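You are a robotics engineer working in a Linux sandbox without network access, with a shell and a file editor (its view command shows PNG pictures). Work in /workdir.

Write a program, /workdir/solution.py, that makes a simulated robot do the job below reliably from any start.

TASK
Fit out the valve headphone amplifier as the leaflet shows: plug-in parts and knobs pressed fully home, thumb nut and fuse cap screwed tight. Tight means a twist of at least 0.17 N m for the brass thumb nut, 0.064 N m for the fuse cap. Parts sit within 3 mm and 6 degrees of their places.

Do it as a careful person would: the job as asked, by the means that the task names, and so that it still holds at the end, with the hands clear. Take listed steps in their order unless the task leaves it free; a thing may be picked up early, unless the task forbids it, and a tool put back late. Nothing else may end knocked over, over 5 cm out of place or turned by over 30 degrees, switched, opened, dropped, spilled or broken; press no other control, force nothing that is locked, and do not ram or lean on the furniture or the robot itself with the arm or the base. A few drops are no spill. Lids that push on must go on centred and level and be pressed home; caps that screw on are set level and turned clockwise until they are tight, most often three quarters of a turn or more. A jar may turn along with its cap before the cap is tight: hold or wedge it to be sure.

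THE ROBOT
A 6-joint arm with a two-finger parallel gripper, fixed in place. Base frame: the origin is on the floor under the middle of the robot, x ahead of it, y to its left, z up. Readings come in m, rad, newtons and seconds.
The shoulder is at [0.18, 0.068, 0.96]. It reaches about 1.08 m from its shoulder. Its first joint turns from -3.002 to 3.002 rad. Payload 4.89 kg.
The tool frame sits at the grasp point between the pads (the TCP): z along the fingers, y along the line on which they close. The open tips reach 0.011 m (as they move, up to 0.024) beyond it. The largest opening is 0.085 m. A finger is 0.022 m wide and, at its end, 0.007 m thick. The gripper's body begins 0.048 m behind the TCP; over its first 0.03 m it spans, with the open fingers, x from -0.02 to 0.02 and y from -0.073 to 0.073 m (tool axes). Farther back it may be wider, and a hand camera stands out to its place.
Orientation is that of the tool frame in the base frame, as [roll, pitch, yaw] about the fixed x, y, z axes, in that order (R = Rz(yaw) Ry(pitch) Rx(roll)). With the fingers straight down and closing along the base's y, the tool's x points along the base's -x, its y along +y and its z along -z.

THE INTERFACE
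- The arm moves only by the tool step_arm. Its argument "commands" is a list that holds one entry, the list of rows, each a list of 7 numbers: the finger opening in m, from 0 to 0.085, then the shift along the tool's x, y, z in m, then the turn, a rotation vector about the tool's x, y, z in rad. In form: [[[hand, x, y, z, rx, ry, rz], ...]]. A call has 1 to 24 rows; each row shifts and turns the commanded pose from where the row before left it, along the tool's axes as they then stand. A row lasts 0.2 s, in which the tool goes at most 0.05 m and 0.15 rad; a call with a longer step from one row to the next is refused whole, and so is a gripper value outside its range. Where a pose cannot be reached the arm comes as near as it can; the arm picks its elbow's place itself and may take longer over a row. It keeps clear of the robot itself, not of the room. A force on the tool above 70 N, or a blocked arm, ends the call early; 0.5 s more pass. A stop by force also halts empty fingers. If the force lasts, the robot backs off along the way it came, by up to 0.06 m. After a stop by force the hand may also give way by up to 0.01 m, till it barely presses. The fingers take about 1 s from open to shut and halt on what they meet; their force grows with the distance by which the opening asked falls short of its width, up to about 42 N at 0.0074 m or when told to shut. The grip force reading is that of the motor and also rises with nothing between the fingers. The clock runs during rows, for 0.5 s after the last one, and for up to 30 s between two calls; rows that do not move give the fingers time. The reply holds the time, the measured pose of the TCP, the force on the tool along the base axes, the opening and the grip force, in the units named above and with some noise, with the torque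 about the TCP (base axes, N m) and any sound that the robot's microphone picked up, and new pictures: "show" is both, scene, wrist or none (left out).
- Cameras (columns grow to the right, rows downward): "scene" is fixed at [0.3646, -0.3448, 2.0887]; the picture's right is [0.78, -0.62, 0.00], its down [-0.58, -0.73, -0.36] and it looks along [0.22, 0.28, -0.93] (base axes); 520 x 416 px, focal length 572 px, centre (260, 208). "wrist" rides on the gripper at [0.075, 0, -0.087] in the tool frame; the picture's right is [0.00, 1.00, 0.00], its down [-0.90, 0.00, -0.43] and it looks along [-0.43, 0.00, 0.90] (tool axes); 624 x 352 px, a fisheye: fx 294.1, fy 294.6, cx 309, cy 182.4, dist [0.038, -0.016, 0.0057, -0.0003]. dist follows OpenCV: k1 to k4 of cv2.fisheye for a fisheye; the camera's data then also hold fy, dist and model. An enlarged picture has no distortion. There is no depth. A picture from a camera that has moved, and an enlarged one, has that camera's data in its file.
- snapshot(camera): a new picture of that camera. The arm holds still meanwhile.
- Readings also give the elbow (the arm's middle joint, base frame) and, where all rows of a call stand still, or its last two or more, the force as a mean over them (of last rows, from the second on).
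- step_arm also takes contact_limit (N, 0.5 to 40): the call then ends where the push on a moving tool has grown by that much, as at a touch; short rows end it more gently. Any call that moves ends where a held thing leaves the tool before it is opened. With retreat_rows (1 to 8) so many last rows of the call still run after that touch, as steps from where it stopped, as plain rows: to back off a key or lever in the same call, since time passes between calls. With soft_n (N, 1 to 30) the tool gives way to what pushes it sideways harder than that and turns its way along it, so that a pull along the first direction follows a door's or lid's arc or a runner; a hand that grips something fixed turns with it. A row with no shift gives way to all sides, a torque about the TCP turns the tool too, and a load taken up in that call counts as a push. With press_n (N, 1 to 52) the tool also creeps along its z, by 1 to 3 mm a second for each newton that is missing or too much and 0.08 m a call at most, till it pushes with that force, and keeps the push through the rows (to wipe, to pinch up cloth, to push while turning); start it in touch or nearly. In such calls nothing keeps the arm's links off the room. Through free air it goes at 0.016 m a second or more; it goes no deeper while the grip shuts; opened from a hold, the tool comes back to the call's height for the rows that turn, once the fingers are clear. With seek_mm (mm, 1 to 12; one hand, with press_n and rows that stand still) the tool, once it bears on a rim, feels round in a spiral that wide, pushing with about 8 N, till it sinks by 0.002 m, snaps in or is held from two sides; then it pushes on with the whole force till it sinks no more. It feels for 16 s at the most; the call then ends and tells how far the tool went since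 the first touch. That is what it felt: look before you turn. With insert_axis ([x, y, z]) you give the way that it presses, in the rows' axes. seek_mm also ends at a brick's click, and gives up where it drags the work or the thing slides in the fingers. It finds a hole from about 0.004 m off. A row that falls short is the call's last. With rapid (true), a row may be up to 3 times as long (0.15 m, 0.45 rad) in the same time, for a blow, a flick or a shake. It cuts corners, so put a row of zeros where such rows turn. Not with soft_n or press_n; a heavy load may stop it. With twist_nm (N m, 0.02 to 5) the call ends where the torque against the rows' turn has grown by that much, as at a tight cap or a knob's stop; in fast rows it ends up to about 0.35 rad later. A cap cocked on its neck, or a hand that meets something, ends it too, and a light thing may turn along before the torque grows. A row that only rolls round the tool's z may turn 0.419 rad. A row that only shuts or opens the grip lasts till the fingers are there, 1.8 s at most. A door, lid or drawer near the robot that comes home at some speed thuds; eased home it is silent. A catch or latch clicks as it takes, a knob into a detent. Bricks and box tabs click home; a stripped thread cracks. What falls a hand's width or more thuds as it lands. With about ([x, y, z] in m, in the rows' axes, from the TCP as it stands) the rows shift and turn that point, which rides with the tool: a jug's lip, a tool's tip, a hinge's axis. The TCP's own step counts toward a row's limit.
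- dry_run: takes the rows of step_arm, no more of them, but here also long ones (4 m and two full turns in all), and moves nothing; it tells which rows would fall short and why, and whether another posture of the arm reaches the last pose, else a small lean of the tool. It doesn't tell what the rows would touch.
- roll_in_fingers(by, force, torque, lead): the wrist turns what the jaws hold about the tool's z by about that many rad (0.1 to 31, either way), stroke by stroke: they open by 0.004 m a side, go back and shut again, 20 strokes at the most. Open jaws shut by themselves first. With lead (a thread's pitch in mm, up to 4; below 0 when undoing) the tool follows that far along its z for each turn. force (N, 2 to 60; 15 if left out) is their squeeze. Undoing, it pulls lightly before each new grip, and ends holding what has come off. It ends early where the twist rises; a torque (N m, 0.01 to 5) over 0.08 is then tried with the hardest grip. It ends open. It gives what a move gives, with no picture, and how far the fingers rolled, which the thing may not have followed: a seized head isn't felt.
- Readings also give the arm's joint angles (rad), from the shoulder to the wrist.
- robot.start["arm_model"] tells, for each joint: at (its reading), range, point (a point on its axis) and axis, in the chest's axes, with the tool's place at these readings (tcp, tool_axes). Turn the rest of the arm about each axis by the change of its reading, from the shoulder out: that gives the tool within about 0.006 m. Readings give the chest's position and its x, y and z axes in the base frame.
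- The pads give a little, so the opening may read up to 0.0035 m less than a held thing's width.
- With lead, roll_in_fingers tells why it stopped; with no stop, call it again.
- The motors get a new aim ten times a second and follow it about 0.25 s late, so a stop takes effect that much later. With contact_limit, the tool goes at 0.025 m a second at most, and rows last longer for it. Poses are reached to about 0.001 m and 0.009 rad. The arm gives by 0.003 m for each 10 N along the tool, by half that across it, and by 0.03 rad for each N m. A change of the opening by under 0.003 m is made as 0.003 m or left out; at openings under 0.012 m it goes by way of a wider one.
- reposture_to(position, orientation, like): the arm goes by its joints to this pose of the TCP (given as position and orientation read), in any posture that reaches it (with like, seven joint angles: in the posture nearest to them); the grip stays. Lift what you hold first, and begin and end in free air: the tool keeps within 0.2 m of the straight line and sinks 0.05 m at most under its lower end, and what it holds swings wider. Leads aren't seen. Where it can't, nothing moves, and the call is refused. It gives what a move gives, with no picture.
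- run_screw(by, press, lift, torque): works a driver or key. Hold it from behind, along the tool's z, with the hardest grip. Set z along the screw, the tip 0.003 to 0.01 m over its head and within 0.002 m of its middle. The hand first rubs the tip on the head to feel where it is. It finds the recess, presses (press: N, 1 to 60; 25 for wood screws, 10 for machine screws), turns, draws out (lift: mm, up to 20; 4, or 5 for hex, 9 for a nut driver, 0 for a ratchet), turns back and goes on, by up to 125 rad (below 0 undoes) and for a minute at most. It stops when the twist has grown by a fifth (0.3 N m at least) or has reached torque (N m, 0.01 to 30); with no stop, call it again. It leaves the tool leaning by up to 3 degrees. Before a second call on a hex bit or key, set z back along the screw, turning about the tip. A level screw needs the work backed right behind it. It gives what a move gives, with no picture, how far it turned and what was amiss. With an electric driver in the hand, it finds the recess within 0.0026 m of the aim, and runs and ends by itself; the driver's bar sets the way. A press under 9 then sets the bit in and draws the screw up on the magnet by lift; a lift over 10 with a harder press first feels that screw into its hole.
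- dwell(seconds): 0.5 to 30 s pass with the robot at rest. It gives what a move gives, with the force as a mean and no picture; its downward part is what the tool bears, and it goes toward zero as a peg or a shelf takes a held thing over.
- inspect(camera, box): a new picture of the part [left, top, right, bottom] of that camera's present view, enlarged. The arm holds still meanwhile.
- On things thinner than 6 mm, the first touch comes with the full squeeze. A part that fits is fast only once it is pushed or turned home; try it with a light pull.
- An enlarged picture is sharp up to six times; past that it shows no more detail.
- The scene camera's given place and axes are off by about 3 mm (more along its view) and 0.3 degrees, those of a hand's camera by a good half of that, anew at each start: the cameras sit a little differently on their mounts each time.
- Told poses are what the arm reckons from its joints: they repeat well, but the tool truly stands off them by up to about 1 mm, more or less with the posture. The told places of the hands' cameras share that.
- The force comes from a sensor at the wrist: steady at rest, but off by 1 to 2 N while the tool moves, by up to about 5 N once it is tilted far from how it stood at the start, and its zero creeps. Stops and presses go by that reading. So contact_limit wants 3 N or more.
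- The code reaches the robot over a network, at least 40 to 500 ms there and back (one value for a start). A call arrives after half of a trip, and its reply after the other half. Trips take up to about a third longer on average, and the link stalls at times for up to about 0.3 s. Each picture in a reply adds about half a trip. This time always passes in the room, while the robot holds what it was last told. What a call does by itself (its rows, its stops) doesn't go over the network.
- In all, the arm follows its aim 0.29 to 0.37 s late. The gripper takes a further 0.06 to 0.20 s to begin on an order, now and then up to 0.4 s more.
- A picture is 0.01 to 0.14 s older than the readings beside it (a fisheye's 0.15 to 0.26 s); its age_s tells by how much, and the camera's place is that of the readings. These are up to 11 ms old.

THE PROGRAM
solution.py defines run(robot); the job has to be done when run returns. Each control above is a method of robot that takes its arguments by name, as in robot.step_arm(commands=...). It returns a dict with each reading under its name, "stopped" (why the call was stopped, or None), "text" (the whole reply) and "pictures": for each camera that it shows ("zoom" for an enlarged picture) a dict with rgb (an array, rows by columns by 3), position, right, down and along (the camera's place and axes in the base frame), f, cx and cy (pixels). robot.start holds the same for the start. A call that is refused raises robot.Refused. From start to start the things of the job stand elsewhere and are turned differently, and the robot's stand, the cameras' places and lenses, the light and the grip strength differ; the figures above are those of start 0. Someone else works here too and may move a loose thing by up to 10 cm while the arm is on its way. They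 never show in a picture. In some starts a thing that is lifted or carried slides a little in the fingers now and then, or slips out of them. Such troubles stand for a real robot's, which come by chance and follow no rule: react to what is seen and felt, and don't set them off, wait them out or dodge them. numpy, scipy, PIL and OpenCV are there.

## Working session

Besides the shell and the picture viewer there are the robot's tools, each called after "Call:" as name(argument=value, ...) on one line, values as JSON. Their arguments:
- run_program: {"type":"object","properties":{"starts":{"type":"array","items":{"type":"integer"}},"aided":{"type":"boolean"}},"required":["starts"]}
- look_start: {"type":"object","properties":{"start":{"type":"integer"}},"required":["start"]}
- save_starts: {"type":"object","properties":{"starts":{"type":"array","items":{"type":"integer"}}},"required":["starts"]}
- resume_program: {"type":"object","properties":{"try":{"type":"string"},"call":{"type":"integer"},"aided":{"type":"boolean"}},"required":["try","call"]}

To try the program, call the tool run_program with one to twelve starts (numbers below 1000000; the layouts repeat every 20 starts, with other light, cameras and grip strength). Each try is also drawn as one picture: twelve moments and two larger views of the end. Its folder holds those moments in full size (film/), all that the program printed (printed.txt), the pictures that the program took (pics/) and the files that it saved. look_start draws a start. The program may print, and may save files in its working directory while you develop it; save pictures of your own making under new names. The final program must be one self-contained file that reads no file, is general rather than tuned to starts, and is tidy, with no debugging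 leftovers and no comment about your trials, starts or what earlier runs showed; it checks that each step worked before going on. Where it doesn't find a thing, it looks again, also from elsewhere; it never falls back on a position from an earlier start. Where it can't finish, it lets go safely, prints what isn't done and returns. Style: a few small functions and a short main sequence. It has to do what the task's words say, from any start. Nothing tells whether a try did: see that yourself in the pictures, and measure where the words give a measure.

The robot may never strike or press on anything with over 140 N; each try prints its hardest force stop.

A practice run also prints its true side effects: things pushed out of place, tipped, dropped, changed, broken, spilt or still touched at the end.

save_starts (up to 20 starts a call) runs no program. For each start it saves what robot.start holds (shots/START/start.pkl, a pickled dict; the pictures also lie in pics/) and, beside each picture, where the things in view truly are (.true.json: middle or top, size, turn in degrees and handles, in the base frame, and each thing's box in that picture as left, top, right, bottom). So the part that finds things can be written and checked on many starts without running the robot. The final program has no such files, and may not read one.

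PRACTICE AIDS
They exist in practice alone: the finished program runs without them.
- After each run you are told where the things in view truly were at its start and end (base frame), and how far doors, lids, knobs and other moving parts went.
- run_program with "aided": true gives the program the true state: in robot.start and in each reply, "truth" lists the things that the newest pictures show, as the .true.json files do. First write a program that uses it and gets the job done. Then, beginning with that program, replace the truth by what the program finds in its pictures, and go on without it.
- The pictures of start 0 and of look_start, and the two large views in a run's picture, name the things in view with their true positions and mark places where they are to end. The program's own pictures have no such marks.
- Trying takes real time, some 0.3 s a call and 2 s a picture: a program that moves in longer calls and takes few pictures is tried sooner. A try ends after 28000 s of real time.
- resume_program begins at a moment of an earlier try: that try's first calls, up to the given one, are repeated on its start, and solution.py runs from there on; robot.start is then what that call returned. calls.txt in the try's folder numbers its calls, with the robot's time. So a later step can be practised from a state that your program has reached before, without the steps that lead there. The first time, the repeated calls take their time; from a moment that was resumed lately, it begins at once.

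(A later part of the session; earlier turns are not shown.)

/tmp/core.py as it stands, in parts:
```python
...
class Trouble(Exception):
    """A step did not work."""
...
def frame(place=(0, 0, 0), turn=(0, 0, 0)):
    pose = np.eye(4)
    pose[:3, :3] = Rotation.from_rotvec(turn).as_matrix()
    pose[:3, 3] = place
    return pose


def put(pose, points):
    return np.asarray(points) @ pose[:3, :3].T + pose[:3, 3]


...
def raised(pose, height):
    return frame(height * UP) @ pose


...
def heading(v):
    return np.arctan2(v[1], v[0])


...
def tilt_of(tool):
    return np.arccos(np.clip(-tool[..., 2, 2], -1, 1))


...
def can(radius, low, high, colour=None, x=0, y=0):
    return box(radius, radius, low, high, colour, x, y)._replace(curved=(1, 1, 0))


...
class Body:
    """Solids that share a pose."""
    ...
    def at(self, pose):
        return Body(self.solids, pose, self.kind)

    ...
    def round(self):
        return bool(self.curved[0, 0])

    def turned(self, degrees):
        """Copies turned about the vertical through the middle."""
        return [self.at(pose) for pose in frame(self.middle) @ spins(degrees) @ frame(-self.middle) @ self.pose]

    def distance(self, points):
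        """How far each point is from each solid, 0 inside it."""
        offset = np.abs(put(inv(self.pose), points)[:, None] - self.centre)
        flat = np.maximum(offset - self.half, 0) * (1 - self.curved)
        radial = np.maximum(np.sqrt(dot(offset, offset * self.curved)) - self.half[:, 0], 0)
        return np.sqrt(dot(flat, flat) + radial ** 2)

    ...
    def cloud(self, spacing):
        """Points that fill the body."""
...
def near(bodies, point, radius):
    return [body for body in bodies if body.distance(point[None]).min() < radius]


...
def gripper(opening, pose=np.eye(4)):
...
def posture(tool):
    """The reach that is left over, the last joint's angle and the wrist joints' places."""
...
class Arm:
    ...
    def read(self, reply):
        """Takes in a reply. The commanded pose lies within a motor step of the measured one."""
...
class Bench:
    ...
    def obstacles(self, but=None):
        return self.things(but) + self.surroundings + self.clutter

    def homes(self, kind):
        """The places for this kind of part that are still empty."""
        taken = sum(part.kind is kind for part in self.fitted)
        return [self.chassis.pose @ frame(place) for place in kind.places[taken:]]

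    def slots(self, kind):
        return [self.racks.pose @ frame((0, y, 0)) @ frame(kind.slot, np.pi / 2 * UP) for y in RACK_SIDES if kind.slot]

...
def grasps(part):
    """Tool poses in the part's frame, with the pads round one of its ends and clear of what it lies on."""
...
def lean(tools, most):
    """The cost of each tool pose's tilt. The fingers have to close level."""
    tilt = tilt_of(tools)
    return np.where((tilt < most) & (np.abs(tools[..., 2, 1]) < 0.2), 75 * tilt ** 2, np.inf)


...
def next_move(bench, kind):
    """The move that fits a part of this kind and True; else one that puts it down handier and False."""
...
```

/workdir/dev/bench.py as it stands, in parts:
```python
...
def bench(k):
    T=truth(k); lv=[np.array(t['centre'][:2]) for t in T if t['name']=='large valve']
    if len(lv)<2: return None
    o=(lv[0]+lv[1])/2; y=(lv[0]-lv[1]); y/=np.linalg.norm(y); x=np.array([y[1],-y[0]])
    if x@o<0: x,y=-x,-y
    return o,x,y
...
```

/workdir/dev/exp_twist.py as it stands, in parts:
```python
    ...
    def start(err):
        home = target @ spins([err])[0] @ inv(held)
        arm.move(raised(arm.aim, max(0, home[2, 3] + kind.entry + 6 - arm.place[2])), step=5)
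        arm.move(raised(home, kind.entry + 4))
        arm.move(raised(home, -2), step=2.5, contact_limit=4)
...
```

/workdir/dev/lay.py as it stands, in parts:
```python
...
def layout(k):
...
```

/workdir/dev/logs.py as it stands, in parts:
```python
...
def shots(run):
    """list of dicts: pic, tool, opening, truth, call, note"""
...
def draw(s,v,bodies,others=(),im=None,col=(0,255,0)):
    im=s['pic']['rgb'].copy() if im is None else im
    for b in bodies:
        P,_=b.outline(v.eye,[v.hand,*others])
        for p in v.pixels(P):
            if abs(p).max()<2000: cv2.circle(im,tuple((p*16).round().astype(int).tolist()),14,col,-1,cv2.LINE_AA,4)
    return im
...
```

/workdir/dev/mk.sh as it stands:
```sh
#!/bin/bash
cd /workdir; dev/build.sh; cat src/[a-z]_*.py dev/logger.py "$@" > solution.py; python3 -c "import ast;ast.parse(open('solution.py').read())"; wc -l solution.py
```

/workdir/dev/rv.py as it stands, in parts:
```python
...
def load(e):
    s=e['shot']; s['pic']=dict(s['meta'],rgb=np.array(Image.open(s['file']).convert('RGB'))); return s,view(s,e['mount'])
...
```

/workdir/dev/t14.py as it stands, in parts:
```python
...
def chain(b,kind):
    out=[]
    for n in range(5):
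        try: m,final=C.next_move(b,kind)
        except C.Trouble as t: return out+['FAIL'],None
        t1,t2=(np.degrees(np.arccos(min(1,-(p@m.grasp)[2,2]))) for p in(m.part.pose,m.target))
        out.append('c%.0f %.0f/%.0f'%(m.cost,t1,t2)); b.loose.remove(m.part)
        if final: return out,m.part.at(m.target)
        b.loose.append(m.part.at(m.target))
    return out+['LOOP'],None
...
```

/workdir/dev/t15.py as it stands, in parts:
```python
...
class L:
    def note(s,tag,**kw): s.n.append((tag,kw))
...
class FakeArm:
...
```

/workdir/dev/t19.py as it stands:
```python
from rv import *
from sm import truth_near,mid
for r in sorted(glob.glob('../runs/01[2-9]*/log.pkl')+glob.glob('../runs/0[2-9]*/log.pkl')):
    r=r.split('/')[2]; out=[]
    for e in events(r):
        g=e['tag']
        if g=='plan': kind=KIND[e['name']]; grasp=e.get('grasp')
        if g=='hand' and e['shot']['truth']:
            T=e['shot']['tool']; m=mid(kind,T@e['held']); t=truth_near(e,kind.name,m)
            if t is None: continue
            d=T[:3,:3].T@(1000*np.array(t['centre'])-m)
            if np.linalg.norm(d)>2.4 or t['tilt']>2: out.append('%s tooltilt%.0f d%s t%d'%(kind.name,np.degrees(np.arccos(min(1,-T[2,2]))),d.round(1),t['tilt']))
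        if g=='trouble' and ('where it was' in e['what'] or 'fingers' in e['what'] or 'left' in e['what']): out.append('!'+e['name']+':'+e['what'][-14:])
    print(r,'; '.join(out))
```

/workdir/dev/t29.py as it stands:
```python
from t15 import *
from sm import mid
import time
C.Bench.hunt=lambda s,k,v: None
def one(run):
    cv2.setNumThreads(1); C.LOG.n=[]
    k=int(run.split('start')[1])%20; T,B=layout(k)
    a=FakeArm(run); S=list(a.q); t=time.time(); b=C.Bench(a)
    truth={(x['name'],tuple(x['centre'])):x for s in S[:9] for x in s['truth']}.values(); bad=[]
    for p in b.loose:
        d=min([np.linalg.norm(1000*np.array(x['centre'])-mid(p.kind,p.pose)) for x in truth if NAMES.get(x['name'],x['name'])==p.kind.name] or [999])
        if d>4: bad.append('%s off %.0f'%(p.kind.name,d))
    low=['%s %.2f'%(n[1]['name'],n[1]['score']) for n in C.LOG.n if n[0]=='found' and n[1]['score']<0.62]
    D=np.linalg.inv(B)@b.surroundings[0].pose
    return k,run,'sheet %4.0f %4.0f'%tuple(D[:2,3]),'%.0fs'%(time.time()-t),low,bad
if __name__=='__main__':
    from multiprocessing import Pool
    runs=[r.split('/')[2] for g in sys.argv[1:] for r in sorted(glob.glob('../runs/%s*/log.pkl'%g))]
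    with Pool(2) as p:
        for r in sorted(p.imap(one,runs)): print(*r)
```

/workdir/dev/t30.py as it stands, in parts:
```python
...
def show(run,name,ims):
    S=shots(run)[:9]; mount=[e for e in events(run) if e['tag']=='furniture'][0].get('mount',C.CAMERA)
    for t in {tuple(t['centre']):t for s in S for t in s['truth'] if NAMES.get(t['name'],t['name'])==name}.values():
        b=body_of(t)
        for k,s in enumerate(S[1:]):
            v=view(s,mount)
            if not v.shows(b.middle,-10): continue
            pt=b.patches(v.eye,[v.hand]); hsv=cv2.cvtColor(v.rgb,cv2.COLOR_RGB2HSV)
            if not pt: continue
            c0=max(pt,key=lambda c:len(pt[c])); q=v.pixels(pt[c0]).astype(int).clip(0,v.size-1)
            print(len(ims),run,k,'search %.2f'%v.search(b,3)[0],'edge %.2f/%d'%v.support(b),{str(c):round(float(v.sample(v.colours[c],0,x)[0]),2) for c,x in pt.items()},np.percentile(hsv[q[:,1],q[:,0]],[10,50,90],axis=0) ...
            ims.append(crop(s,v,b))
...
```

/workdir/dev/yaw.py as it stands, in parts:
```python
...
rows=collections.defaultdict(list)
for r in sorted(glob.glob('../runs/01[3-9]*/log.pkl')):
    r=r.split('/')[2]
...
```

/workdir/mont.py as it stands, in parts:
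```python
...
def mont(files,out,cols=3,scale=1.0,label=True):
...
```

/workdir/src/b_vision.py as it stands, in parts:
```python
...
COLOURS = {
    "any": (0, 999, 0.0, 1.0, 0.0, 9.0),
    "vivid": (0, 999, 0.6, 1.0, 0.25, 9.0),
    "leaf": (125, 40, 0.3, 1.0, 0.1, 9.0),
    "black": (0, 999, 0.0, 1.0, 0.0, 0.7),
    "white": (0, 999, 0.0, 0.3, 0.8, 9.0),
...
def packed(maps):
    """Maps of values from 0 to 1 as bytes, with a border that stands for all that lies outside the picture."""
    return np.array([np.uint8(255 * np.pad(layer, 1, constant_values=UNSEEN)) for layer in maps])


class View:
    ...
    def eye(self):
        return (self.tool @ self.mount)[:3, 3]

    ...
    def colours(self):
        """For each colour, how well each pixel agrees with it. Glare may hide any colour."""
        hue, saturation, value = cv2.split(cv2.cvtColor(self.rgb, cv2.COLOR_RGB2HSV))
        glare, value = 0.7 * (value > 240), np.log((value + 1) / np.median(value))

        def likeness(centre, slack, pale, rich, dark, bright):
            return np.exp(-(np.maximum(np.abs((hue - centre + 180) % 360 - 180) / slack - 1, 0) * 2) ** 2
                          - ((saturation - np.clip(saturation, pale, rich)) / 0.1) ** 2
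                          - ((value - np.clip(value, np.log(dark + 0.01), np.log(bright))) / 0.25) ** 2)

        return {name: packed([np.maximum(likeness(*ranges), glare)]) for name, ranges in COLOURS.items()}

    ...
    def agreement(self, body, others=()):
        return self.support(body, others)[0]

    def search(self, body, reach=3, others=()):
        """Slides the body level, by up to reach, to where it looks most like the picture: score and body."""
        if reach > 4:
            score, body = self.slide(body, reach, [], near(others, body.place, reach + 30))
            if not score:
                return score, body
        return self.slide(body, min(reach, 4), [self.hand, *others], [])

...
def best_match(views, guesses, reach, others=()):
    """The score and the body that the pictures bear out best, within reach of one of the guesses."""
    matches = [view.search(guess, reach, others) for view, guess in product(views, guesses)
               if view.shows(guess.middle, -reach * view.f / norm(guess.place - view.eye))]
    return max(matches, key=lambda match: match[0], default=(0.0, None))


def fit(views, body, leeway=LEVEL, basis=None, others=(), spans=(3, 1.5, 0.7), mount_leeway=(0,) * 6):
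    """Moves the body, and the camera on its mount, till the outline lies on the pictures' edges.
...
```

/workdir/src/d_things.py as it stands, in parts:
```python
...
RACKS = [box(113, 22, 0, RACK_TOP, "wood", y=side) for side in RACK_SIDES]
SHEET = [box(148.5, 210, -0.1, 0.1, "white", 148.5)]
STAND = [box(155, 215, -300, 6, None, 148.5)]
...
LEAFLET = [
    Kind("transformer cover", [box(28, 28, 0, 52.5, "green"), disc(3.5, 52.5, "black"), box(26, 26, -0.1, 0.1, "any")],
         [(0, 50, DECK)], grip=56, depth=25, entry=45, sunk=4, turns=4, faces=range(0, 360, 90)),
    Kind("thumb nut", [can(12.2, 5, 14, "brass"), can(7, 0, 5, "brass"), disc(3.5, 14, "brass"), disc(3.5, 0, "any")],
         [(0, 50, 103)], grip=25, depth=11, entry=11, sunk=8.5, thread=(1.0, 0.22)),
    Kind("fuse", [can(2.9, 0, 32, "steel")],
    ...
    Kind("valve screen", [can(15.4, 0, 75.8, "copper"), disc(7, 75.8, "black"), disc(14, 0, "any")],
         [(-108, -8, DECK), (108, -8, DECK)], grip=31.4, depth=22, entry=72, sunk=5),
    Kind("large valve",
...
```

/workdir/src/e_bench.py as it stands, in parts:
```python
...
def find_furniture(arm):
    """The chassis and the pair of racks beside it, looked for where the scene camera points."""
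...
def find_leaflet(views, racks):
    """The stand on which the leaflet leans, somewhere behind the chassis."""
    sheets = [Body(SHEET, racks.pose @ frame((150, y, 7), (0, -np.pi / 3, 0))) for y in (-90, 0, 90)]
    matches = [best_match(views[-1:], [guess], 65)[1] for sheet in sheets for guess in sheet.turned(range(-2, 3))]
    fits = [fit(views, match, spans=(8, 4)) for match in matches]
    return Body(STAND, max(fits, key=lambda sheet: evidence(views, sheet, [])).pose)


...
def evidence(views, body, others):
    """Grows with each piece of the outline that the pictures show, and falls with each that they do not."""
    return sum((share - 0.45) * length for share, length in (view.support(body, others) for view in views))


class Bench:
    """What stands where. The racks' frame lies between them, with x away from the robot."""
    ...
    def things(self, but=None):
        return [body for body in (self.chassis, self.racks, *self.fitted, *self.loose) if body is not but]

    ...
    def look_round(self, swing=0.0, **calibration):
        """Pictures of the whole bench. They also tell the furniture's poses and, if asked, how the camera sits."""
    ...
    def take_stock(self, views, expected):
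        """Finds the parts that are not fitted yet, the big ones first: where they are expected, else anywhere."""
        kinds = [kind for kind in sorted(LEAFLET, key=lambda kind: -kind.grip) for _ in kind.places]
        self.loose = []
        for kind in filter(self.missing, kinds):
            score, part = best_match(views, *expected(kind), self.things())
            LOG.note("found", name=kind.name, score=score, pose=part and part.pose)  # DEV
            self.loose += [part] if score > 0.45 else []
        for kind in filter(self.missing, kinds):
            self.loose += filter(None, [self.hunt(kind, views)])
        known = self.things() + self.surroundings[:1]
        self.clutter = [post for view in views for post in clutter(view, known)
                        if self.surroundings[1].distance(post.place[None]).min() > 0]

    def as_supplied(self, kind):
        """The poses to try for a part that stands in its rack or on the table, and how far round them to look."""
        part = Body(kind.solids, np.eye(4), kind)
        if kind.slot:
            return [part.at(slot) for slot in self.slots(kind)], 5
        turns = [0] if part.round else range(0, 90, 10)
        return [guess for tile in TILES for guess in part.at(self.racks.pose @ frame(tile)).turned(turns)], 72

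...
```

```bash
cd /workdir/dev; sed -i "s/mount=\[e for e in events(run) if e\['tag'\]=='furniture'\]\[0\].get('mount',C.CAMERA)/mount=events(run)[20]['mount']/" t30.py; python3 t30.py '014_start52:thumb nut' '014_start58:transformer cover' '019_start138:transformer cover' '019_start137:thumb nut' '019_start138:large valve' '016_start116:valve screen' && ls -la /tmp/m.png
```

```text
0 014_start52 4 search 0.26 edge 0.96/97 {'brass': 0.28} [[35.24, 58.03, 59.93], [0.17, 0.3, 0.72], [70.81, 222.18, 224.81]] 144
1 014_start52 6 search 0.60 edge 0.65/94 {'brass': 1.0} [[36.93, 40.04, 42.9], [0.66, 0.75, 0.8], [91.22, 133.9, 159.59]] 133
2 014_start58 0 search 0.75 edge 0.78/262 {'black': 1.0, 'green': 1.0} [[132.43, 140.05, 146.24], [0.17, 0.2, 0.21], [63.61, 65.93, 68.62]] 110
3 014_start58 7 search 0.12 edge 0.68/66 {'green': 0.17} [[22.72, 24.51, 110.38], [0.28, 0.73, 0.82], [34.47, 75.25, 146.92]] 110
4 019_start138 0 search 0.72 edge 0.72/262 {'black': 1.0, 'green': 1.0} [[152.96, 157.43, 160.98], [0.18, 0.19, 0.22], [76.28, 78.32, 80.76]] 120
5 019_start138 7 search 0.18 edge 0.51/35 {'green': 0.4} [[14.94, 24.96, 180.02], [0.23, 0.64, 0.82], [24.61, 56.35, 118.58]] 142
6 019_start137 0 search 0.52 edge 0.85/72 {'brass': 0.68} [[33.77, 43.13, 44.7], [0.62, 0.7, 0.86], [3.06, 86.91, 108.21]] 146
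7 019_start137 7 search 0.67 edge 0.87/105 {'brass': 0.83} [[40.53, 52.45, 59.11], [0.33, 0.56, 0.71], [96.91, 112.07, 128.37]] 108
8 019_start138 0 search 0.21 edge 0.74/67 {'any': 1.0, 'brown': 0.58, 'steel': 0.2} [[21.49, 24.09, 43.59], [0.1, 0.51, 0.66], [51.31, 59.09, 123.2]] 120
9 019_start138 1 search 0.75 edge 0.76/121 {'brown': 0.95, 'steel': 1.0} [[23.92, 33.18, 41.78], [0.1, 0.12, 0.19], [58.31, 75.33, 113.79]] 122
10 019_start138 7 search 0.59 edge 0.62/137 {'any': 1.0, 'brown': 1.0, 'steel': 1.0} [[21.8, 22.94, 27.28], [0.56, 0.62, 0.65], [50.12, 54.16, 59.65]] 142
11 019_start138 3 search 0.56 edge 0.73/128 {'brown': 0.59, 'steel': 1.0} [[21.72, 27.63, 43.79], [0.06, 0.44, 0.63], [54.25, 70.23, 97.84]] 117
12 019_start138 4 search 0.29 edge 0.71/95 {'any': 1.0, 'brown': 0.81, 'steel': 0.2} [[22.81, 24.2, 43.66], [0.09, 0.61, 0.67], [44.92, 52.52, 70.38]] 131
13 019_start138 6 search 0.66 edge 0.69/126 {'any': 1.0, 'brown': 1.0} [[20.12, 23.27, 29.05], [0.5, 0.56, 0.69], [31.88, 38.83, 56.76]] 141
14 016_start116 1 search 0.86 edge 0.91/161 {'copper': 1.0, 'black': 1.0} [[24.51, 25.63, 26.22], [0.51, 0.65, 0.7], [61.44, 65.6, 73.8]] 101
15 016_start116 7 search 0.10 edge 0.80/28 {'copper': 0.07} [[45.61, 63.09, 137.44], [0.02, 0.04, 0.08], [41.58, 43.83, 90.8]] 142
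16 016_start116 4 search 0.49 edge 0.89/119 {'copper': 0.76, 'black': 0.66} [[22.1, 24.13, 24.94], [0.31, 0.45, 0.54], [107.47, 111.55, 121.22]] 129
17 016_start116 5 search 0.59 edge 0.90/159 {'copper': 0.47, 'black': 1.0} [[25.85, 26.88, 28.21], [0.63, 0.66, 0.76], [40.03, 40.59, 46.73]] 152
18 016_start116 6 search 0.81 edge 0.92/147 {'copper': 0.97, 'black': 1.0} [[24.69, 25.98, 29.68], [0.34, 0.58, 0.67], [69.16, 84.1, 169.58]] 143
19 016_start116 7 search 0.35 edge 0.89/101 {'copper': 0.93, 'black': 0.34} [[24.0, 25.5, 26.18], [0.41, 0.55, 0.62], [78.82, 97.1, 110.94]] 142
-rw-r--r-- 1 agent agent 1070866 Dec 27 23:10 /tmp/m.png
```

View /tmp/m.png

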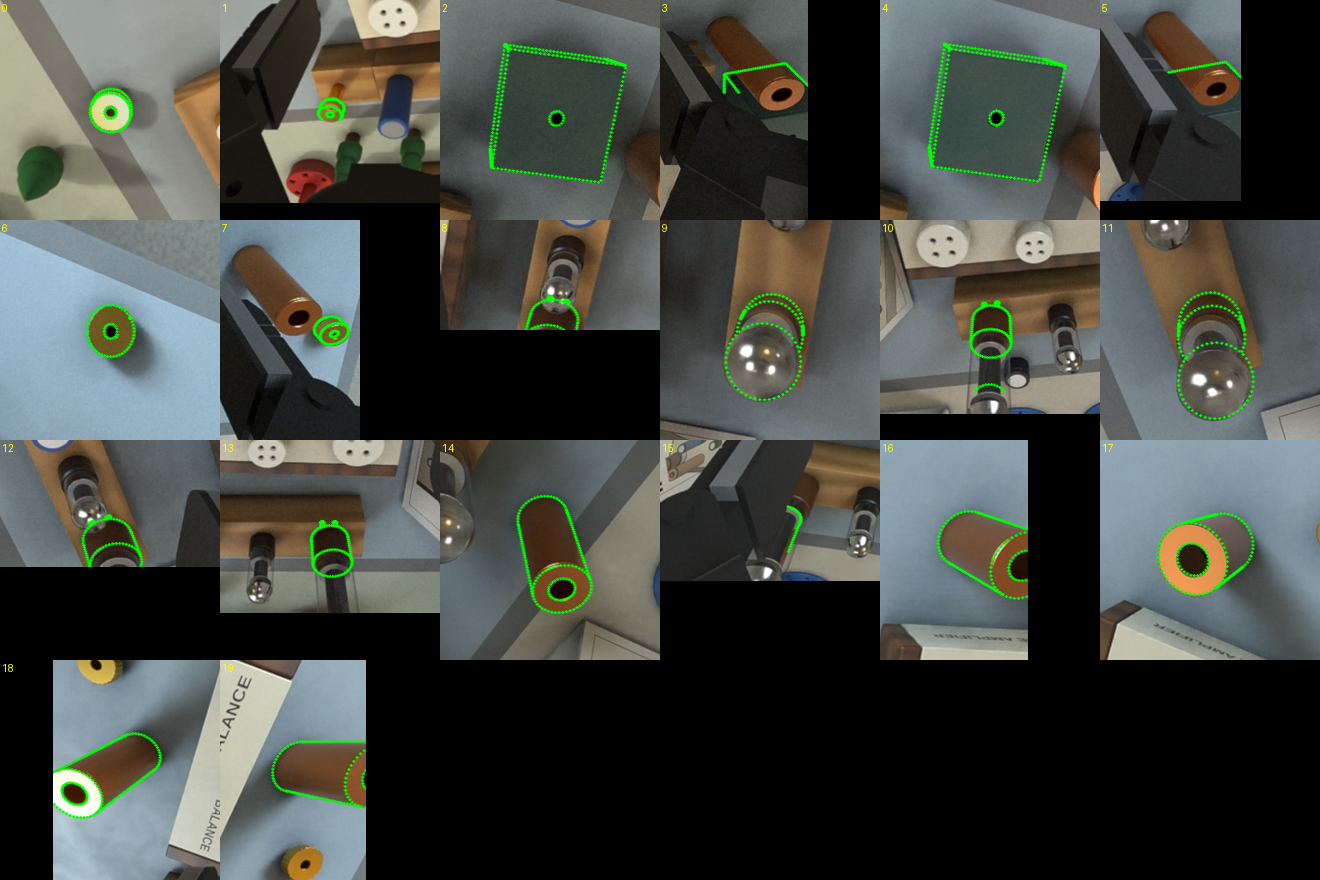

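```bash
cd /workdir; python3 - <<'E'
p='src/b_vision.py'; s=open(p).read()
s=s.replace('''        """For each colour, how well each pixel agrees with it. Glare may hide any colour."""''','''        """For each colour, how well each pixel agrees with it. Glare may hide the colour of a metal."""''')
s=s.replace('''        glare, value = 0.7 * (value > 240), np.log((value + 1) / np.median(value))
''','''        glare = 0.7 * (value > min(1.4 * np.median(value), 235))
        value = np.log((value + 1) / np.median(value))
''')
s=s.replace("{name: packed([np.maximum(likeness(*ranges), glare)]) for name, ranges in COLOURS.items()}",'''{name: packed([np.maximum(likeness(*ranges), glare * (name in ("brass", "copper")))])
                for name, ranges in COLOURS.items()}''')
open(p,'w').write(s)
p='src/e_bench.py'; s=open(p).read()
s=s.replace("best_match(views, *expected(kind), self.things())","best_match(views, *expected(kind), self.things() + self.surroundings)")
s=s.replace("else range(0, 90, 10)","else range(0, 90, 5)")
open(p,'w').write(s)
E
dev/build.sh; cd dev; cat > t31.py <<'E'
from t15 import *
run='015_start76'; a=FakeArm(run); S=list(a.q); ov,ch,racks=C.find_furniture(a); T,B=layout(16)
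b=C.Bench.__new__(C.Bench); b.arm=a; b.fitted=[]; b.loose=[]; b.chassis=ch; b.racks=racks; V=b.look_round(mount_leeway=(2,2,3,.004,.004,.004))+[ov]
st=C.find_leaflet(V,b.racks); sh=C.Body(C.SHEET,st.pose); tr=C.Body(C.SHEET,B@C.frame((135,0,7),(0,-np.pi/3,0))).turned([1])[0]
print(C.evidence(V,sh,[]),C.evidence(V,C.fit(V,tr,spans=(8,4)),[]),ov.search(tr,10)[0],ov.agreement(tr))
mont([draw(S[0],ov,[sh],im=draw(S[0],ov,[tr],col=(255,0,0)))],'/tmp/m.png',1)
E
python3 t31.py; python3 t29.py 014_start5 019_start13[278] 013_start45
```

```text
47.09607843137254 86.34705882352941 0.4542080738177624 0.864133263925039
5 013_start45 sheet  142   19 26s ['valve screen 0.61', 'large valve 0.55'] []
12 014_start52 sheet  151  -88 30s ['thumb nut 0.62', 'fuse 0.58'] []
12 019_start132 sheet  152  -88 28s [] []
14 014_start54 sheet  147   99 29s ['valve screen 0.60'] []
17 019_start137 sheet  148  -25 27s ['thumb nut 0.52', 'capacitor 0.23'] []
18 014_start58 sheet  162    6 28s ['valve screen 0.61'] []
18 019_start138 sheet  162    5 28s ['valve screen 0.58', 'large valve 0.51'] []
```

View /tmp/m.png

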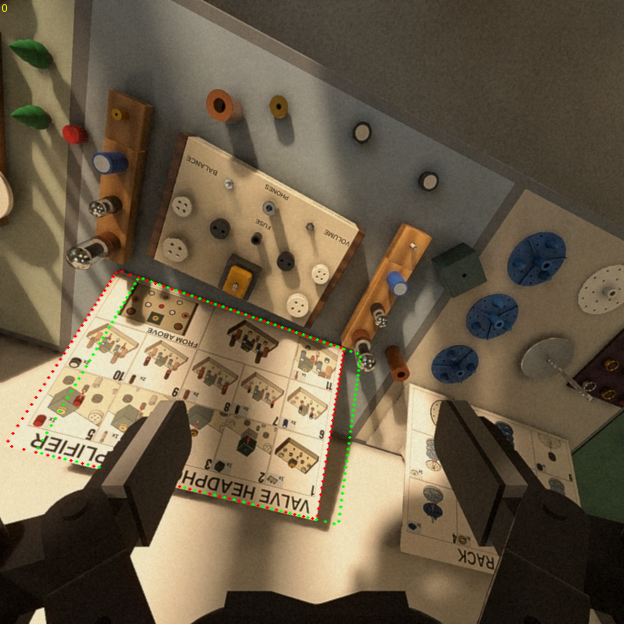

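```bash
cd /workdir; sed -i 's/SHEET = \[box(148.5, 210, -0.1, 0.1, "white", 148.5)\]/SHEET = [box(148.5, 210, -0.1, 0.1, "any", 148.5)]/' src/d_things.py
sed -i 's/(0, -np.pi \/ 3, 0))) for y in (-90, 0, 90)\]/(0, -np.pi \/ 3, 0))) for y in (-105, -35, 35, 105)]/; s/best_match(views\[-1:\], \[guess\], 65)/best_match(views[-1:], [guess], 50)/' src/e_bench.py; dev/build.sh; cd dev; python3 t31.py
cat > t32.py <<'E'
from logs import *
from lay import layout
# gathers each layout's things from aided runs
out={}
for f in sorted(glob.glob('../runs/01[3-9]*/log.pkl')):
    run=f.split('/')[2]; k=int(run.split('start')[1].split('_')[0])%20
    if run.startswith('017'): continue
    S=shots(run)[:9]; T=list({(x['name'],tuple(np.round(x['centre'],2))):x for s in S for x in s['truth']}.values())
    U=[]
    for t in T:
        if not any(u['name']==t['name'] and np.linalg.norm(np.subtract(u['centre'],t['centre']))<0.01 for u in U): U.append(t)
    out[k]=U
for k in range(20):
    if k not in out: out[k]=layout(k)[0]
pickle.dump(out,open('layouts.pkl','wb'))
for k,T in sorted(out.items()):
    _,B=layout(k); Bi=np.linalg.inv(B); bodies=[b for b in map(body_of,T) if b is not None]; ch=[b for b in bodies if b.kind is None][0]
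    R=C.Body(C.RACKS,B); L=[b for b in bodies if b.kind and not b.kind.slot]; s=''
    for p in L:
        cl=p.cloud(4); g=min(o.distance(cl).min() for o in [R]+[b for b in bodies if b is not p])
        s+=' %s(%d,%d)g%d'%(p.kind.name[:2]+p.kind.name[-1],*C.put(Bi,p.place)[:2],g)
    print(k,'d%d a%d'%(np.hypot(B[0,3],B[1,3]),np.degrees(C.heading(B[:3,3])-C.heading(B[:3,0]))),'ch(%d,%d,%d)'%(*C.put(Bi,ch.place)[:2],np.degrees(C.heading((Bi@ch.pose)[:3,0]))),s)
E
python3 t32.py
```

```text
86.36274509803921 86.34705882352941 0.8003764705882352 0.864133263925039
0 d787 a-1 ch(30,-7,-87)  van(-69,307)g23 van(-126,-133)g34 trr(-144,306)g23 knb(-140,-72)g34 knb(-137,41)g32 tht(-185,-219)g59 fup(-144,97)g32
1 d747 a-9 ch(45,-1,91)  van(-138,55)g30 van(-131,123)g37 trr(-102,-22)g24 knb(-199,-278)g82 knb(-188,-59)g42 tht(-76,64)g18 fup(-78,-155)g27
2 d796 a-9 ch(25,-3,-96)  van(-130,238)g1 van(-131,20)g53 trr(56,313)g40 knb(-168,-66)g34 knb(-90,-273)g23 tht(-172,133)g71 fup(-110,-58)g28
3 d741 a-5 ch(36,-4,-88)  van(-103,114)g30 van(-210,43)g39 trr(-175,283)g40 knb(39,303)g53 knb(-128,-71)g64 tht(-143,53)g39 fup(-188,-231)g64
4 d737 a1 ch(28,-33,-88)  van(44,308)g55 van(-118,-154)g23 trr(-130,45)g29 knb(-153,-94)g40 knb(-106,156)g24 tht(-184,-152)g38 fup(63,-310)g62
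5 d787 a1 ch(-33,-4,4)  van(18,310)g57 van(-149,262)g28 trr(-171,177)g23 knb(35,-271)g21 knb(-216,72)g25 tht(-94,-135)g24 fup(19,-139)g37
6 d740 a-5 ch(26,-28,-89)  van(159,277)g46 van(92,165)g12 trr(-135,14)g44 knb(11,-306)g56 knb(-190,-207)g64 tht(-184,147)g72 fup(104,-328)g71
7 d806 a-12 ch(40,16,85)  van(-211,0)g38 van(-182,185)g54 trr(-124,-31)g33 knb(-110,54)g37 knb(-95,-127)g24 tht(-98,310)g61 fup(-157,-199)g33
8 d687 a-2 ch(11,17,-98)  van(-202,178)g75 van(-157,304)g65 trr(67,302)g30 knb(17,-276)g26 knb(-172,-132)g35 tht(-146,-186)g21 fup(27,-173)g8
9 d641 a-6 ch(33,7,-87)  van(-107,59)g33 van(-158,-34)g75 trr(-149,293)g30 knb(-24,-272)g23 knb(-143,-166)g28 tht(-179,185)g41 fup(-120,158)g24
10 d708 a-14 ch(29,23,-95)  van(-192,62)g34 van(-124,-75)g39 trr(-187,272)g43 knb(-134,18)g44 knb(-95,-160)g19 tht(-201,2)g34 fup(85,-312)g64
11 d737 a-2 ch(27,-9,-82)  van(-116,-98)g36 van(-203,-118)g58 trr(44,315)g46 knb(89,170)g9 knb(-119,-162)g18 tht(-113,94)g23 fup(77,-264)g16
12 d797 a-9 ch(29,-14,93)  van(-42,295)g43 van(138,309)g61 trr(-168,148)g32 knb(-118,-154)g25 knb(-198,-28)g65 tht(-122,-274)g26 fup(-109,-31)g38
13 d741 a-5 ch(35,20,-86)  van(-175,113)g34 van(239,263)g114 trr(-165,250)g22 knb(-143,-46)g80 knb(-14,-165)g14 tht(-118,136)g34 fup(-212,43)g52
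14 d690 a-6 ch(2,-10,-93)  van(-130,58)g31 van(-50,282)g30 trr(-173,291)g48 knb(-164,-4)g42 knb(-199,196)g56 tht(-176,-231)g51 fup(161,-267)g46
15 d708 a14 ch(24,-40,-88)  van(-122,20)g24 van(-175,139)g48 trr(-175,258)g28 knb(4,137)g25 knb(-168,-157)g52 tht(-119,87)g37 fup(-122,-31)g24
16 d770 a16 ch(-3,-8,-94)  van(104,300)g48 van(-151,-95)g35 trr(-86,306)g30 knb(-178,196)g52 knb(-194,77)g90 tht(-178,-36)g37 fup(-40,-283)g35
17 d687 a-2 ch(25,-9,-95)  van(-46,310)g58 van(-127,120)g58 trr(-131,-40)g31 knb(-180,-188)g51 knb(-181,-111)g40 tht(-203,198)g78 fup(-112,-149)g26
18 d790 a-5 ch(41,12,-92)  van(-136,185)g9 van(-160,331)g20 trr(-174,265)g20 knb(72,317)g67 knb(-100,-60)g37 tht(-184,51)g82 fup(-89,5)g30
19 d740 a-5 ch(35,17,-85)  van(-163,-82)g41 van(-16,304)g51 trr(-190,108)g75 knb(-187,-197)g61 knb(94,-318)g68 tht(-114,-11)g28 fup(-166,-14)g28
```

```bash
cd /workdir/dev; cat > gen.py <<'E'
from logs import *
import time
from multiprocessing import Pool
def rbench(seed,far=0.0):
    rng=np.random.default_rng(seed); U=rng.uniform
    b=C.Bench.__new__(C.Bench); h=np.radians(rng.choice([0,45,-45])); a=h+np.radians(U(-15,15)); d=U(640,810)
    B=C.frame((d*np.cos(a),d*np.sin(a),740),h*C.UP); b.fitted=[]; b.racks=C.Body(C.RACKS,B)
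    b.clutter=[C.Body([C.can(14,0,60)],B@C.frame((x,-330,0))) for x in(-112,-42)]+[C.Body([C.can(20,0,40)],B@C.frame((x,400,0))) for x in(-140,-40,60)]
    while 1:
        b.surroundings=[C.Body(C.STAND,B@C.frame((U(135,165),np.clip(rng.normal(0,50),-100,100),7),(0,-np.pi/3,0))),C.Body(C.SURROUNDINGS,B)]
        b.chassis=C.Body(C.CHASSIS,B@C.frame((U(-35,45),U(-40,25),0),np.radians(rng.choice([-90,90,0,180],p=[.55,.15,.15,.15])+U(-8,8))*C.UP))
        cl=C.Body(C.CASE,b.chassis.pose).cloud(15)
        if b.racks.distance(cl).min()>10 and b.surroundings[0].distance(cl).min()>10: break
    b.loose=[]
    for kind in C.LEAFLET:
        if kind.slot:
            S=b.slots(kind); S=S if len(kind.places)==2 else S[:1] if kind.name=='fuse' else S[1:]
            b.loose+=[C.Body(kind.solids,s,kind) for s in S]
    for kind in C.LEAFLET:
        for _ in kind.places*(not kind.slot):
            while 1:
                p=C.Body(kind.solids,B@C.frame((U(-215,245) if rng.random()>far else U(60,245),U(-330,330),0),U(0,6.3)*C.UP*(kind.turns==4)),kind); cl=p.cloud(5)+C.UP*.2
                if np.hypot(p.place[0]-60,p.place[1])>960: continue
                if b.racks.distance(cl).min()>8 and b.chassis.distance(cl).min()>15 and min(o.distance(cl).min() for o in b.loose+b.clutter+b.surroundings[:1])>20: break
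            b.loose.append(p)
    return b,rng
def chain(b,kind):
    out=[]
    for n in range(5):
        try: m,final=C.next_move(b,kind)
        except C.Trouble as t: return out+['FAIL'],None
        t1,t2=(np.degrees(C.tilt_of(p@m.grasp)) for p in(m.part.pose,m.target))
        out.append('c%.0f %.0f/%.0f'%(m.cost,t1,t2)); b.loose.remove(m.part)
        if final: return out,m.part.at(m.target)
        b.loose.append(m.part.at(m.target))
    return out+['LOOP'],None
def where(b,p): return '(%d,%d r%d)'%(*C.put(np.linalg.inv(b.racks.pose),p.middle)[:2],np.hypot(p.place[0]-60,p.place[1]))
E
cat > t33.py <<'E'
from gen import *
def one(k):
    b,rng=rbench(k); out=[]; t0=time.time()
    for kind in C.LEAFLET:
        P=C.Body(kind.solids,np.eye(4),kind)
        for place in kind.places:
            home=b.homes(kind)[0]; mine=[p for p in b.loose if p.kind is kind]
            r,p=chain(b,kind)
            if len(r)>1 or p is None or int(r[0].split()[0][1:])>250:
                q=[x for x in mine if p is None or x not in b.loose]
                out.append(kind.name+''.join(where(b,x) for x in q)+' '+' > '.join(r)+' |')
            if p is None: b.loose.remove([p for p in b.loose if p.kind is kind][0])
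            b.fitted.append(P.at(home))
    return out and '%d ch%d %.0fs '%(k,np.degrees(C.heading((np.linalg.inv(b.racks.pose)@b.chassis.pose)[:3,0])),time.time()-t0)+' '.join(out)
if __name__=='__main__':
  with Pool(2) as p:
    for r in p.imap(one,range(*map(int,sys.argv[1:]))):
        if r: print(r)
E
time OMP_NUM_THREADS=1 timeout 560 python3 t33.py 80
```

```text
real	9m20.008s
user	0m0.401s
sys	0m0.059s
```

```bash
cd /workdir/dev; pkill -f t33.py; timeout 100 python3 -u -c "
from t33 import *
for k in range(3):
    t=time.time(); b,_=rbench(k); print('gen',time.time()-t); t=time.time(); print(one(k),time.time()-t)
"; nproc; uptime
```

```text
gen 0.03606867790222168
[] 14.69590950012207
gen 0.03154110908508301
[] 14.990681171417236
gen 0.04745030403137207
2 ch88 24s knob(203,304 r952) FAIL | 23.598180770874023
2
 23:26:13 up  6:39,  0 users,  load average: 1.22, 1.65, 1.47
```

```bash
cd /workdir/dev; OMP_NUM_THREADS=1 timeout 570 python3 -u t33.py 60 > /tmp/t33.txt; cat /tmp/t33.txt
```

```text
2 ch88 23s knob(203,304 r952) FAIL |
11 ch-95 19s transformer cover(236,-195 r939) FAIL |
18 ch89 21s thumb nut(147,-325 r839) c60 7/7 > c52 0/0 |
23 ch-93 19s thumb nut(216,-321 r861) c61 7/7 > c52 0/0 |
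27 ch176 20s transformer cover(231,-320 r913) FAIL |
33 ch-94 19s fuse cap(166,203 r937) c38 7/7 > c7 0/0 |
36 ch-91 25s thumb nut(98,263 r886) FAIL |
46 ch0 27s thumb nut(15,119 r642) c139 21/21 > c52 0/0 |
48 ch-85 18s fuse cap(222,-282 r922) c22 7/7 > c7 0/0 |
56 ch-88 20s thumb nut(176,318 r928) c72 14/14 > c52 0/0 |
57 ch-3 17s fuse cap(65,173 r804) c360 0/0 |
58 ch-89 21s transformer cover(210,231 r930) FAIL |
59 ch173 17s fuse cap(145,323 r849) c15 7/7 > c8 0/0 |
```

```bash
cd /workdir/dev; cat > t34.py <<'E'
from gen import *
def why(b,p,n=6):
    B=np.linalg.inv(b.racks.pose); hand=C.gripper(p.kind.grip+C.SLACK).cloud(10); res=[]; obs=C.near(b.obstacles(but=p),p.place,260)
    nm=lambda o: o.kind.name if o.kind else 'chassis' if o is b.chassis else 'racks' if o is b.racks else 'stand' if o is b.surroundings[0] else 'room' if o is b.surroundings[1] else 'clutter'
    for g in C.grasps(p):
        t=p.pose@g
        if C.lean(t,C.MOST_TILT)>1e9: continue
        sp,roll,_=C.posture(C.raised(t,50)); bad=[]
        for o in obs:
            h=o.distance(C.put(t,hand)).min(0); w=o.distance(C.posture(t)[2]).min(0)-65
            if h.min()<=0: bad.append('%s%d:%d'%(nm(o),h.argmin(),(o.distance(C.put(t,hand)).min(1)<=0).sum()))
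            if w.min()<=0: bad.append('wrist-%s%d'%(nm(o),w.min()))
        res.append((len(bad)+3*(sp<0)+3*(abs(roll)>2.85),round(np.degrees(C.tilt_of(t))),round(np.degrees(C.heading((B@t)[:3,1]))),round(sp),bad))
    print(p.kind.name,where(b,p),'yaw',round(np.degrees(C.heading((B@p.pose)[:3,0])))%90,'stand',C.put(B,b.surroundings[0].place).round())
    for r in sorted(res,key=lambda r:r[:2])[:n]: print('   ',*r)
if __name__=='__main__':
  for a in sys.argv[1:]:
    k,name=a.split(':'); b,_=rbench(int(k)); P=[p for p in b.loose if p.kind.name==name]
    why(b,max(P,key=lambda p:np.hypot(*p.place[:2])))
E
python3 t34.py 2:knob '11:transformer cover' '27:transformer cover' '36:thumb nut' '58:transformer cover'
```

```text
knob (203,304 r952) yaw 0 stand [155.  49.   7.]
    1 14 120 29 ['stand0:142']
    1 14 135 21 ['stand0:157']
    1 14 150 10 ['stand0:142']
    1 14 -60 29 ['stand0:142']
    1 14 -45 21 ['stand0:157']
    1 21 150 29 ['stand0:209']
transformer cover (236,-195 r939) yaw 20 stand [154.  78.   7.]
    1 7 110 7 ['stand0:26']
    1 7 -70 7 ['stand0:26']
    1 14 20 12 ['stand0:48']
    1 14 110 33 ['stand0:16']
    1 14 -70 33 ['stand0:16']
    1 14 -160 12 ['stand0:54']
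transformer cover (231,-320 r913) yaw 67 stand [163. -23.   7.]
    1 7 -23 5 ['stand0:63']
    1 7 67 37 ['room1:31']
    1 7 157 5 ['room1:53']
    1 14 67 68 ['room1:17']
    2 0 -23 4 ['stand0:24', 'wrist-room-2']
    2 0 67 4 ['room1:44', 'wrist-room-2']
thumb nut (98,263 r886) yaw 0 stand [154.  10.   7.]
    1 0 120 34 ['racks0:7']
    1 0 135 34 ['valve screen0:4']
    1 0 -165 34 ['valve screen0:34']
    1 0 -60 34 ['racks0:7']
    1 7 -150 26 ['large valve0:69']
    1 7 -60 1 ['racks0:5']
transformer cover (210,231 r930) yaw 0 stand [141. -38.   7.]
    1 7 90 16 ['stand0:68']
    1 7 -180 1 ['stand0:68']
    1 7 0 1 ['stand0:23']
    1 7 -90 16 ['stand0:68']
    1 14 -180 14 ['stand0:138']
    1 14 0 14 ['stand0:90']
```

```bash
cd /workdir/dev; python3 rv.py 013_start45 18 36 | cut -c1-230; python3 - <<'E'
from rv import *
log=pickle.load(open('/workdir/runs/013_start45/log.pkl','rb'))
for n,kw,r in log:
    if n!='note' and 'left' in str(r.get('stopped')): print(r['text'][:900]); print(np.array(kw['commands'][0])[:,1:4].round(3).tolist())
E
python3 t19.py | cut -c1-250
```

```text
18 step 3 {} t 33.5 [752.6  37.3 922.6] F [0.3, -0.2, 0.1] w 85.2  
19 inspect
    note found {'name': 'transformer cover', 'score': 0.62}
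    note found {'name': 'valve screen', 'score': 0.81}
    note found {'name': 'valve screen', 'score': 0.63}
    note found {'name': 'large valve', 'score': 0.68}
    note found {'name': 'large valve', 'score': 0.55}
    note found {'name': 'knob', 'score': 0.87}
    note found {'name': 'knob', 'score': 0.77}
    note found {'name': 'thumb nut', 'score': 0.86}
    note found {'name': 'capacitor', 'score': 0.88}
    note found {'name': 'capacitor', 'score': 0.88}
    note found {'name': 'fuse cap', 'score': 0.84}
    note found {'name': 'small valve', 'score': 0.81}
    note found {'name': 'small valve', 'score': 0.8}
    note found {'name': 'jack adapter', 'score': 0.79}
    note found {'name': 'fuse', 'score': 0.71}
    note plan {'name': 'transformer cover', 'cost': 5.53}
20 step 11 {} t 63.0 [616.5 201.8 847.9] F [0.3, 0.3, 0.1] w 68.3  
21 inspect
    note pick {'name': 'transformer cover', 'score': np.float32(0.9124809)}
    note fitted {}
22 step 2 {} t 64.5 [615.4 202.9 821. ] F [0.4, 0.4, 0.0] w 68.3  
23 step 2 {'contact_limit': 6} t 66.7 [616.2 202.1 787.6] F [0.0, -0.1, 0.3] w 68.3  
24 step 3 {} t 68.5 [616.3 202.2 787.7] F [-0.1, -0.4, 0.3] w 55.9  
25 step 4 {} t 70.0 [616.2 202.2 807.5] F [-0.3, 0.2, -1.3] w 55.9  
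26 step 24 {} t 72.3 [617.  201.  925.6] F [-0.2, 0.1, -0.3] w 20.7 thud stopped in row 5: the held thing left the tool; the commanded pose is now the measured one
    note trouble {'name': 'transformer cover', 'what': 'the way is blocked'}
27 step 3 {} t 74.6 [617.4 201.2 925.6] F [0.0, 0.1, -0.8] w 68.3 thud 
28 step 3 {} t 75.8 [616.7 201.1 999.9] F [0.1, 0.1, -0.1] w 68.3  
29 step 8 {} t 78.1 [ 651.   258.8 1024.5] F [0.1, 0.1, -0.1] w 85.2  
30 inspect
31 step 6 {} t 80.1 [ 853.2  251.1 1021.6] F [0.6, 0.3, 0.0] w 85.2  
32 inspect
33 step 7 {} t 83.1 [ 878.3   27.7 1023.8] F [0.1, 0.4, -0.4] w 85.2  
34 inspect
35 step 7 {} t 85.2 [ 877.6 -205.3 1022.3] F [0.1, 0.3, 0.1] w 85.2  
36 inspect
t: 72.3
position: [0.617, 0.201, 0.9256]
orientation: [-3.14, -0.004, -1.876]
wrist_force: [-0.2, 0.1, -0.3]
moment: [-0.01, 0.0, 0.02]
grip_width: 0.0207
grip_force: 1.2
joint angles: [0.12, 0.328, 0.0, 1.763, 2.091, 1.576, -1.145]
elbow: [0.195, 0.023, 1.3619]
joints allow a turn about the tool's z of: [4.189, -1.92]
chest position: [0.0, 0.0, 0.96]
chest axes: [[1.0, 0.0, 0.0002], [0.0, 1.0, 0.0], [-0.0002, 0.0, 1.0]]
heard: thud
stopped in row 5: the held thing left the tool; the commanded pose is now the measured one
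[[-0.0, -0.0, -0.039], [-0.0, -0.0, -0.039], [-0.0, -0.0, -0.039], [0.0, 0.0, 0.0], [0.004, -0.008, 0.0], [0.003, -0.008, 0.0], [0.002, -0.009, 0.0], [0.001, -0.009, -0.0], [-0.0, -0.009, -0.0], [-0.002, -0.009, -0.0], [-0.003, -0.009, -0.0], [-0.004, -0.008, -0.0], [-0.005, -0.007, -0.0], [-0.006, -0.007, -0.0], [-0.007, -0.006, -0.0], [-0.007, -0.005, -0.0], [-0.008, -0.004, -0.0], [-0.008, -0.003, -0.0], [-0.009, -0.002, -0.0], [-0.009, -0.001, -0.0], [-0.009, 0.001, -0.0], [-0.009, 0.002, -0.0], [-0.008, 0.003, -0.0], [-0.008, 0.004, -0.0]]
012_start40 !jack adapter:t where it was; !jack adapter:t where it was
012_start42 !jack adapter:t where it was; !jack adapter:t where it was
013_start41 capacitor tooltilt0 d[-0.3  0.2  3.8] t0; capacitor tooltilt1 d[0.  0.6 2.9] t0; valve screen tooltilt1 d[ 0.1 -0.8  2.9] t0; knob tooltilt0 d[-0.1  0.2 -5.2] t0
013_start43 capacitor tooltilt0 d[ 0.3 -0.6  2.6] t0; valve screen tooltilt1 d[ 0.5 -0.6  3. ] t1
013_start45 !transformer cover:t where it was
013_start46 
014_start47 
014_start48 valve screen tooltilt0 d[-0.5 -0.3  3.9] t0; jack adapter tooltilt1 d[0.3 0.3 3.2] t0
014_start49 
014_start52 
014_start54 capacitor tooltilt1 d[0.7 0.6 7.2] t1
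014_start58 
014_start62 !knob:in the fingers; knob tooltilt0 d[-0.4  0.6  5.4] t0
015_start51 !capacitor:t where it was
015_start53 !capacitor:t where it was
015_start55 !capacitor:t where it was
015_start57 knob tooltilt0 d[-0.3  0.2 -3.9] t0
015_start66 
015_start70 !thumb nut:t where it was; !thumb nut:t where it was; thumb nut tooltilt0 d[ 0.8  0.5 -2.2] t1; !thumb nut:t where it was; !thumb nut:t where it was; !thumb nut:t where it was; !thumb nut:t where it was; thumb nut tooltilt0 d[-2.5  0.4  2
015_start76 !transformer cover:in the fingers
015_start79 small valve tooltilt0 d[ -0.9   0.2 -10.9] t1
016_start106 transformer cover tooltilt0 d[ 0.9 -0.2 11.3] t0
016_start110 
016_start111 small valve tooltilt0 d[ 0.6 -0.9  2.7] t0
016_start113 capacitor tooltilt1 d[ 0.8 -0.2  2.5] t0; small valve tooltilt0 d[0.  0.1 3.1] t0; small valve tooltilt0 d[ 0.3 -0.5  3.9] t0; small valve tooltilt7 d[1.2 0.4 2.1] t1; !small valve:t where it was; small valve tooltilt0 d[0.1 0.2 3.1] t1
016_start115 small valve tooltilt0 d[ 1.  -0.5  2.9] t0; small valve tooltilt0 d[ 2.  -0.9 -0.4] t4; small valve tooltilt0 d[ 2.9 -1.1 10.6] t1; small valve tooltilt0 d[ 2.8 -0.9 -2.5] t1; small valve tooltilt0 d[ 2.6 -0.4 -3.1] t1; small valve toolt
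016_start116 valve screen tooltilt0 d[0.1 0.5 2.8] t1; valve screen tooltilt21 d[ 3.7 -0.9  9.3] t0
016_start117 capacitor tooltilt52 d[-1.4  0.7  2.4] t2; !large valve:t where it was; large valve tooltilt0 d[-3.  -0.6 12.4] t1; large valve tooltilt0 d[-3.3 -0.1  9. ] t1; large valve tooltilt0 d[-3.1 -0.5  4.4] t1; large valve tooltilt0 d[-2.6 -0.9
016_start119 !fuse cap:t where it was; large valve tooltilt0 d[ 2.3  0.6 -1.7] t0; large valve tooltilt0 d[ 2.7  0.7 -0.1] t0; large valve tooltilt0 d[ 2.9  0.1 -0.2] t0; large valve tooltilt0 d[ 2.3  0.2 -1.5] t0; large valve tooltilt0 d[ 2.9  1.  -
017_start111 
018_start111 
018_start113 large valve tooltilt0 d[2.4 0.  0.5] t0
018_start115 capacitor tooltilt52 d[0.1 0.9 1.3] t4; capacitor tooltilt52 d[-0.   0.7  1.3] t3; large valve tooltilt0 d[-0.6 -0.5  3. ] t0
018_start117 capacitor tooltilt52 d[-1.1  0.7  2.1] t1
018_start119 
019_start130 transformer cover tooltilt0 d[0.2 0.4 2.9] t0
019_start131 
019_start132 
019_start133 small valve tooltilt1 d[-1.   0.3  3. ] t0
019_start134 
019_start135 !capacitor:t where it was
019_start136 transformer cover tooltilt0 d[0.3 0.4 6. ] t0; thumb nut tooltilt0 d[0.1 1.  2.6] t1; small valve tooltilt7 d[0.1 0.1 3.7] t0
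019_start137 
019_start138 
019_start139 
```

```bash
cd /workdir; sed -i 's/grip=56, depth=25/grip=56, depth=35/; s/grip=31.4, depth=22/grip=31.4, depth=30/' src/d_things.py; cat > dev/inj_drop.py <<'E'


# ---- development only: lets go of parts on the way
_travel, _fit_all, _state = travel, fit_all, {}
ATTEMPTS = 6
def travel(bench, goal, load=None):
    arm = bench.arm
    if 'rng' not in _state:
        rng = _state['rng'] = np.random.default_rng(int(1e6 * abs(arm.robot.start['pictures']['scene']['position'][0])))
        _state['todo'] = set(rng.choice([k.name for k in LEAFLET], 4, replace=False))
    if not load or load.kind.name not in _state['todo']:
        return _travel(bench, goal, load)
    _state['todo'].remove(load.kind.name)
    send = arm.send
    def short(poses, **kw):
        arm.send = send
        send(poses[:max(2, int(_state['rng'].uniform(0.05, 0.8) * len(poses)))])
        LOG.note('inject', what='drop at %s' % put(inv(bench.racks.pose), arm.place).round())
        arm.hand = load.kind.grip + 10; send([arm.aim] * 2); arm.hand = 0
        raise Trouble('dropped')
    arm.send = short
    _travel(bench, goal, load)
def fit_all(bench, kind):
    try: _fit_all(bench, kind)
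    except Trouble as t:
        print('LOST', t); LOG.note('inject', what='LOST'); LEAFLET.remove(kind)
E
dev/mk.sh dev/inj_drop.py
```

```text
1196 solution.py
```

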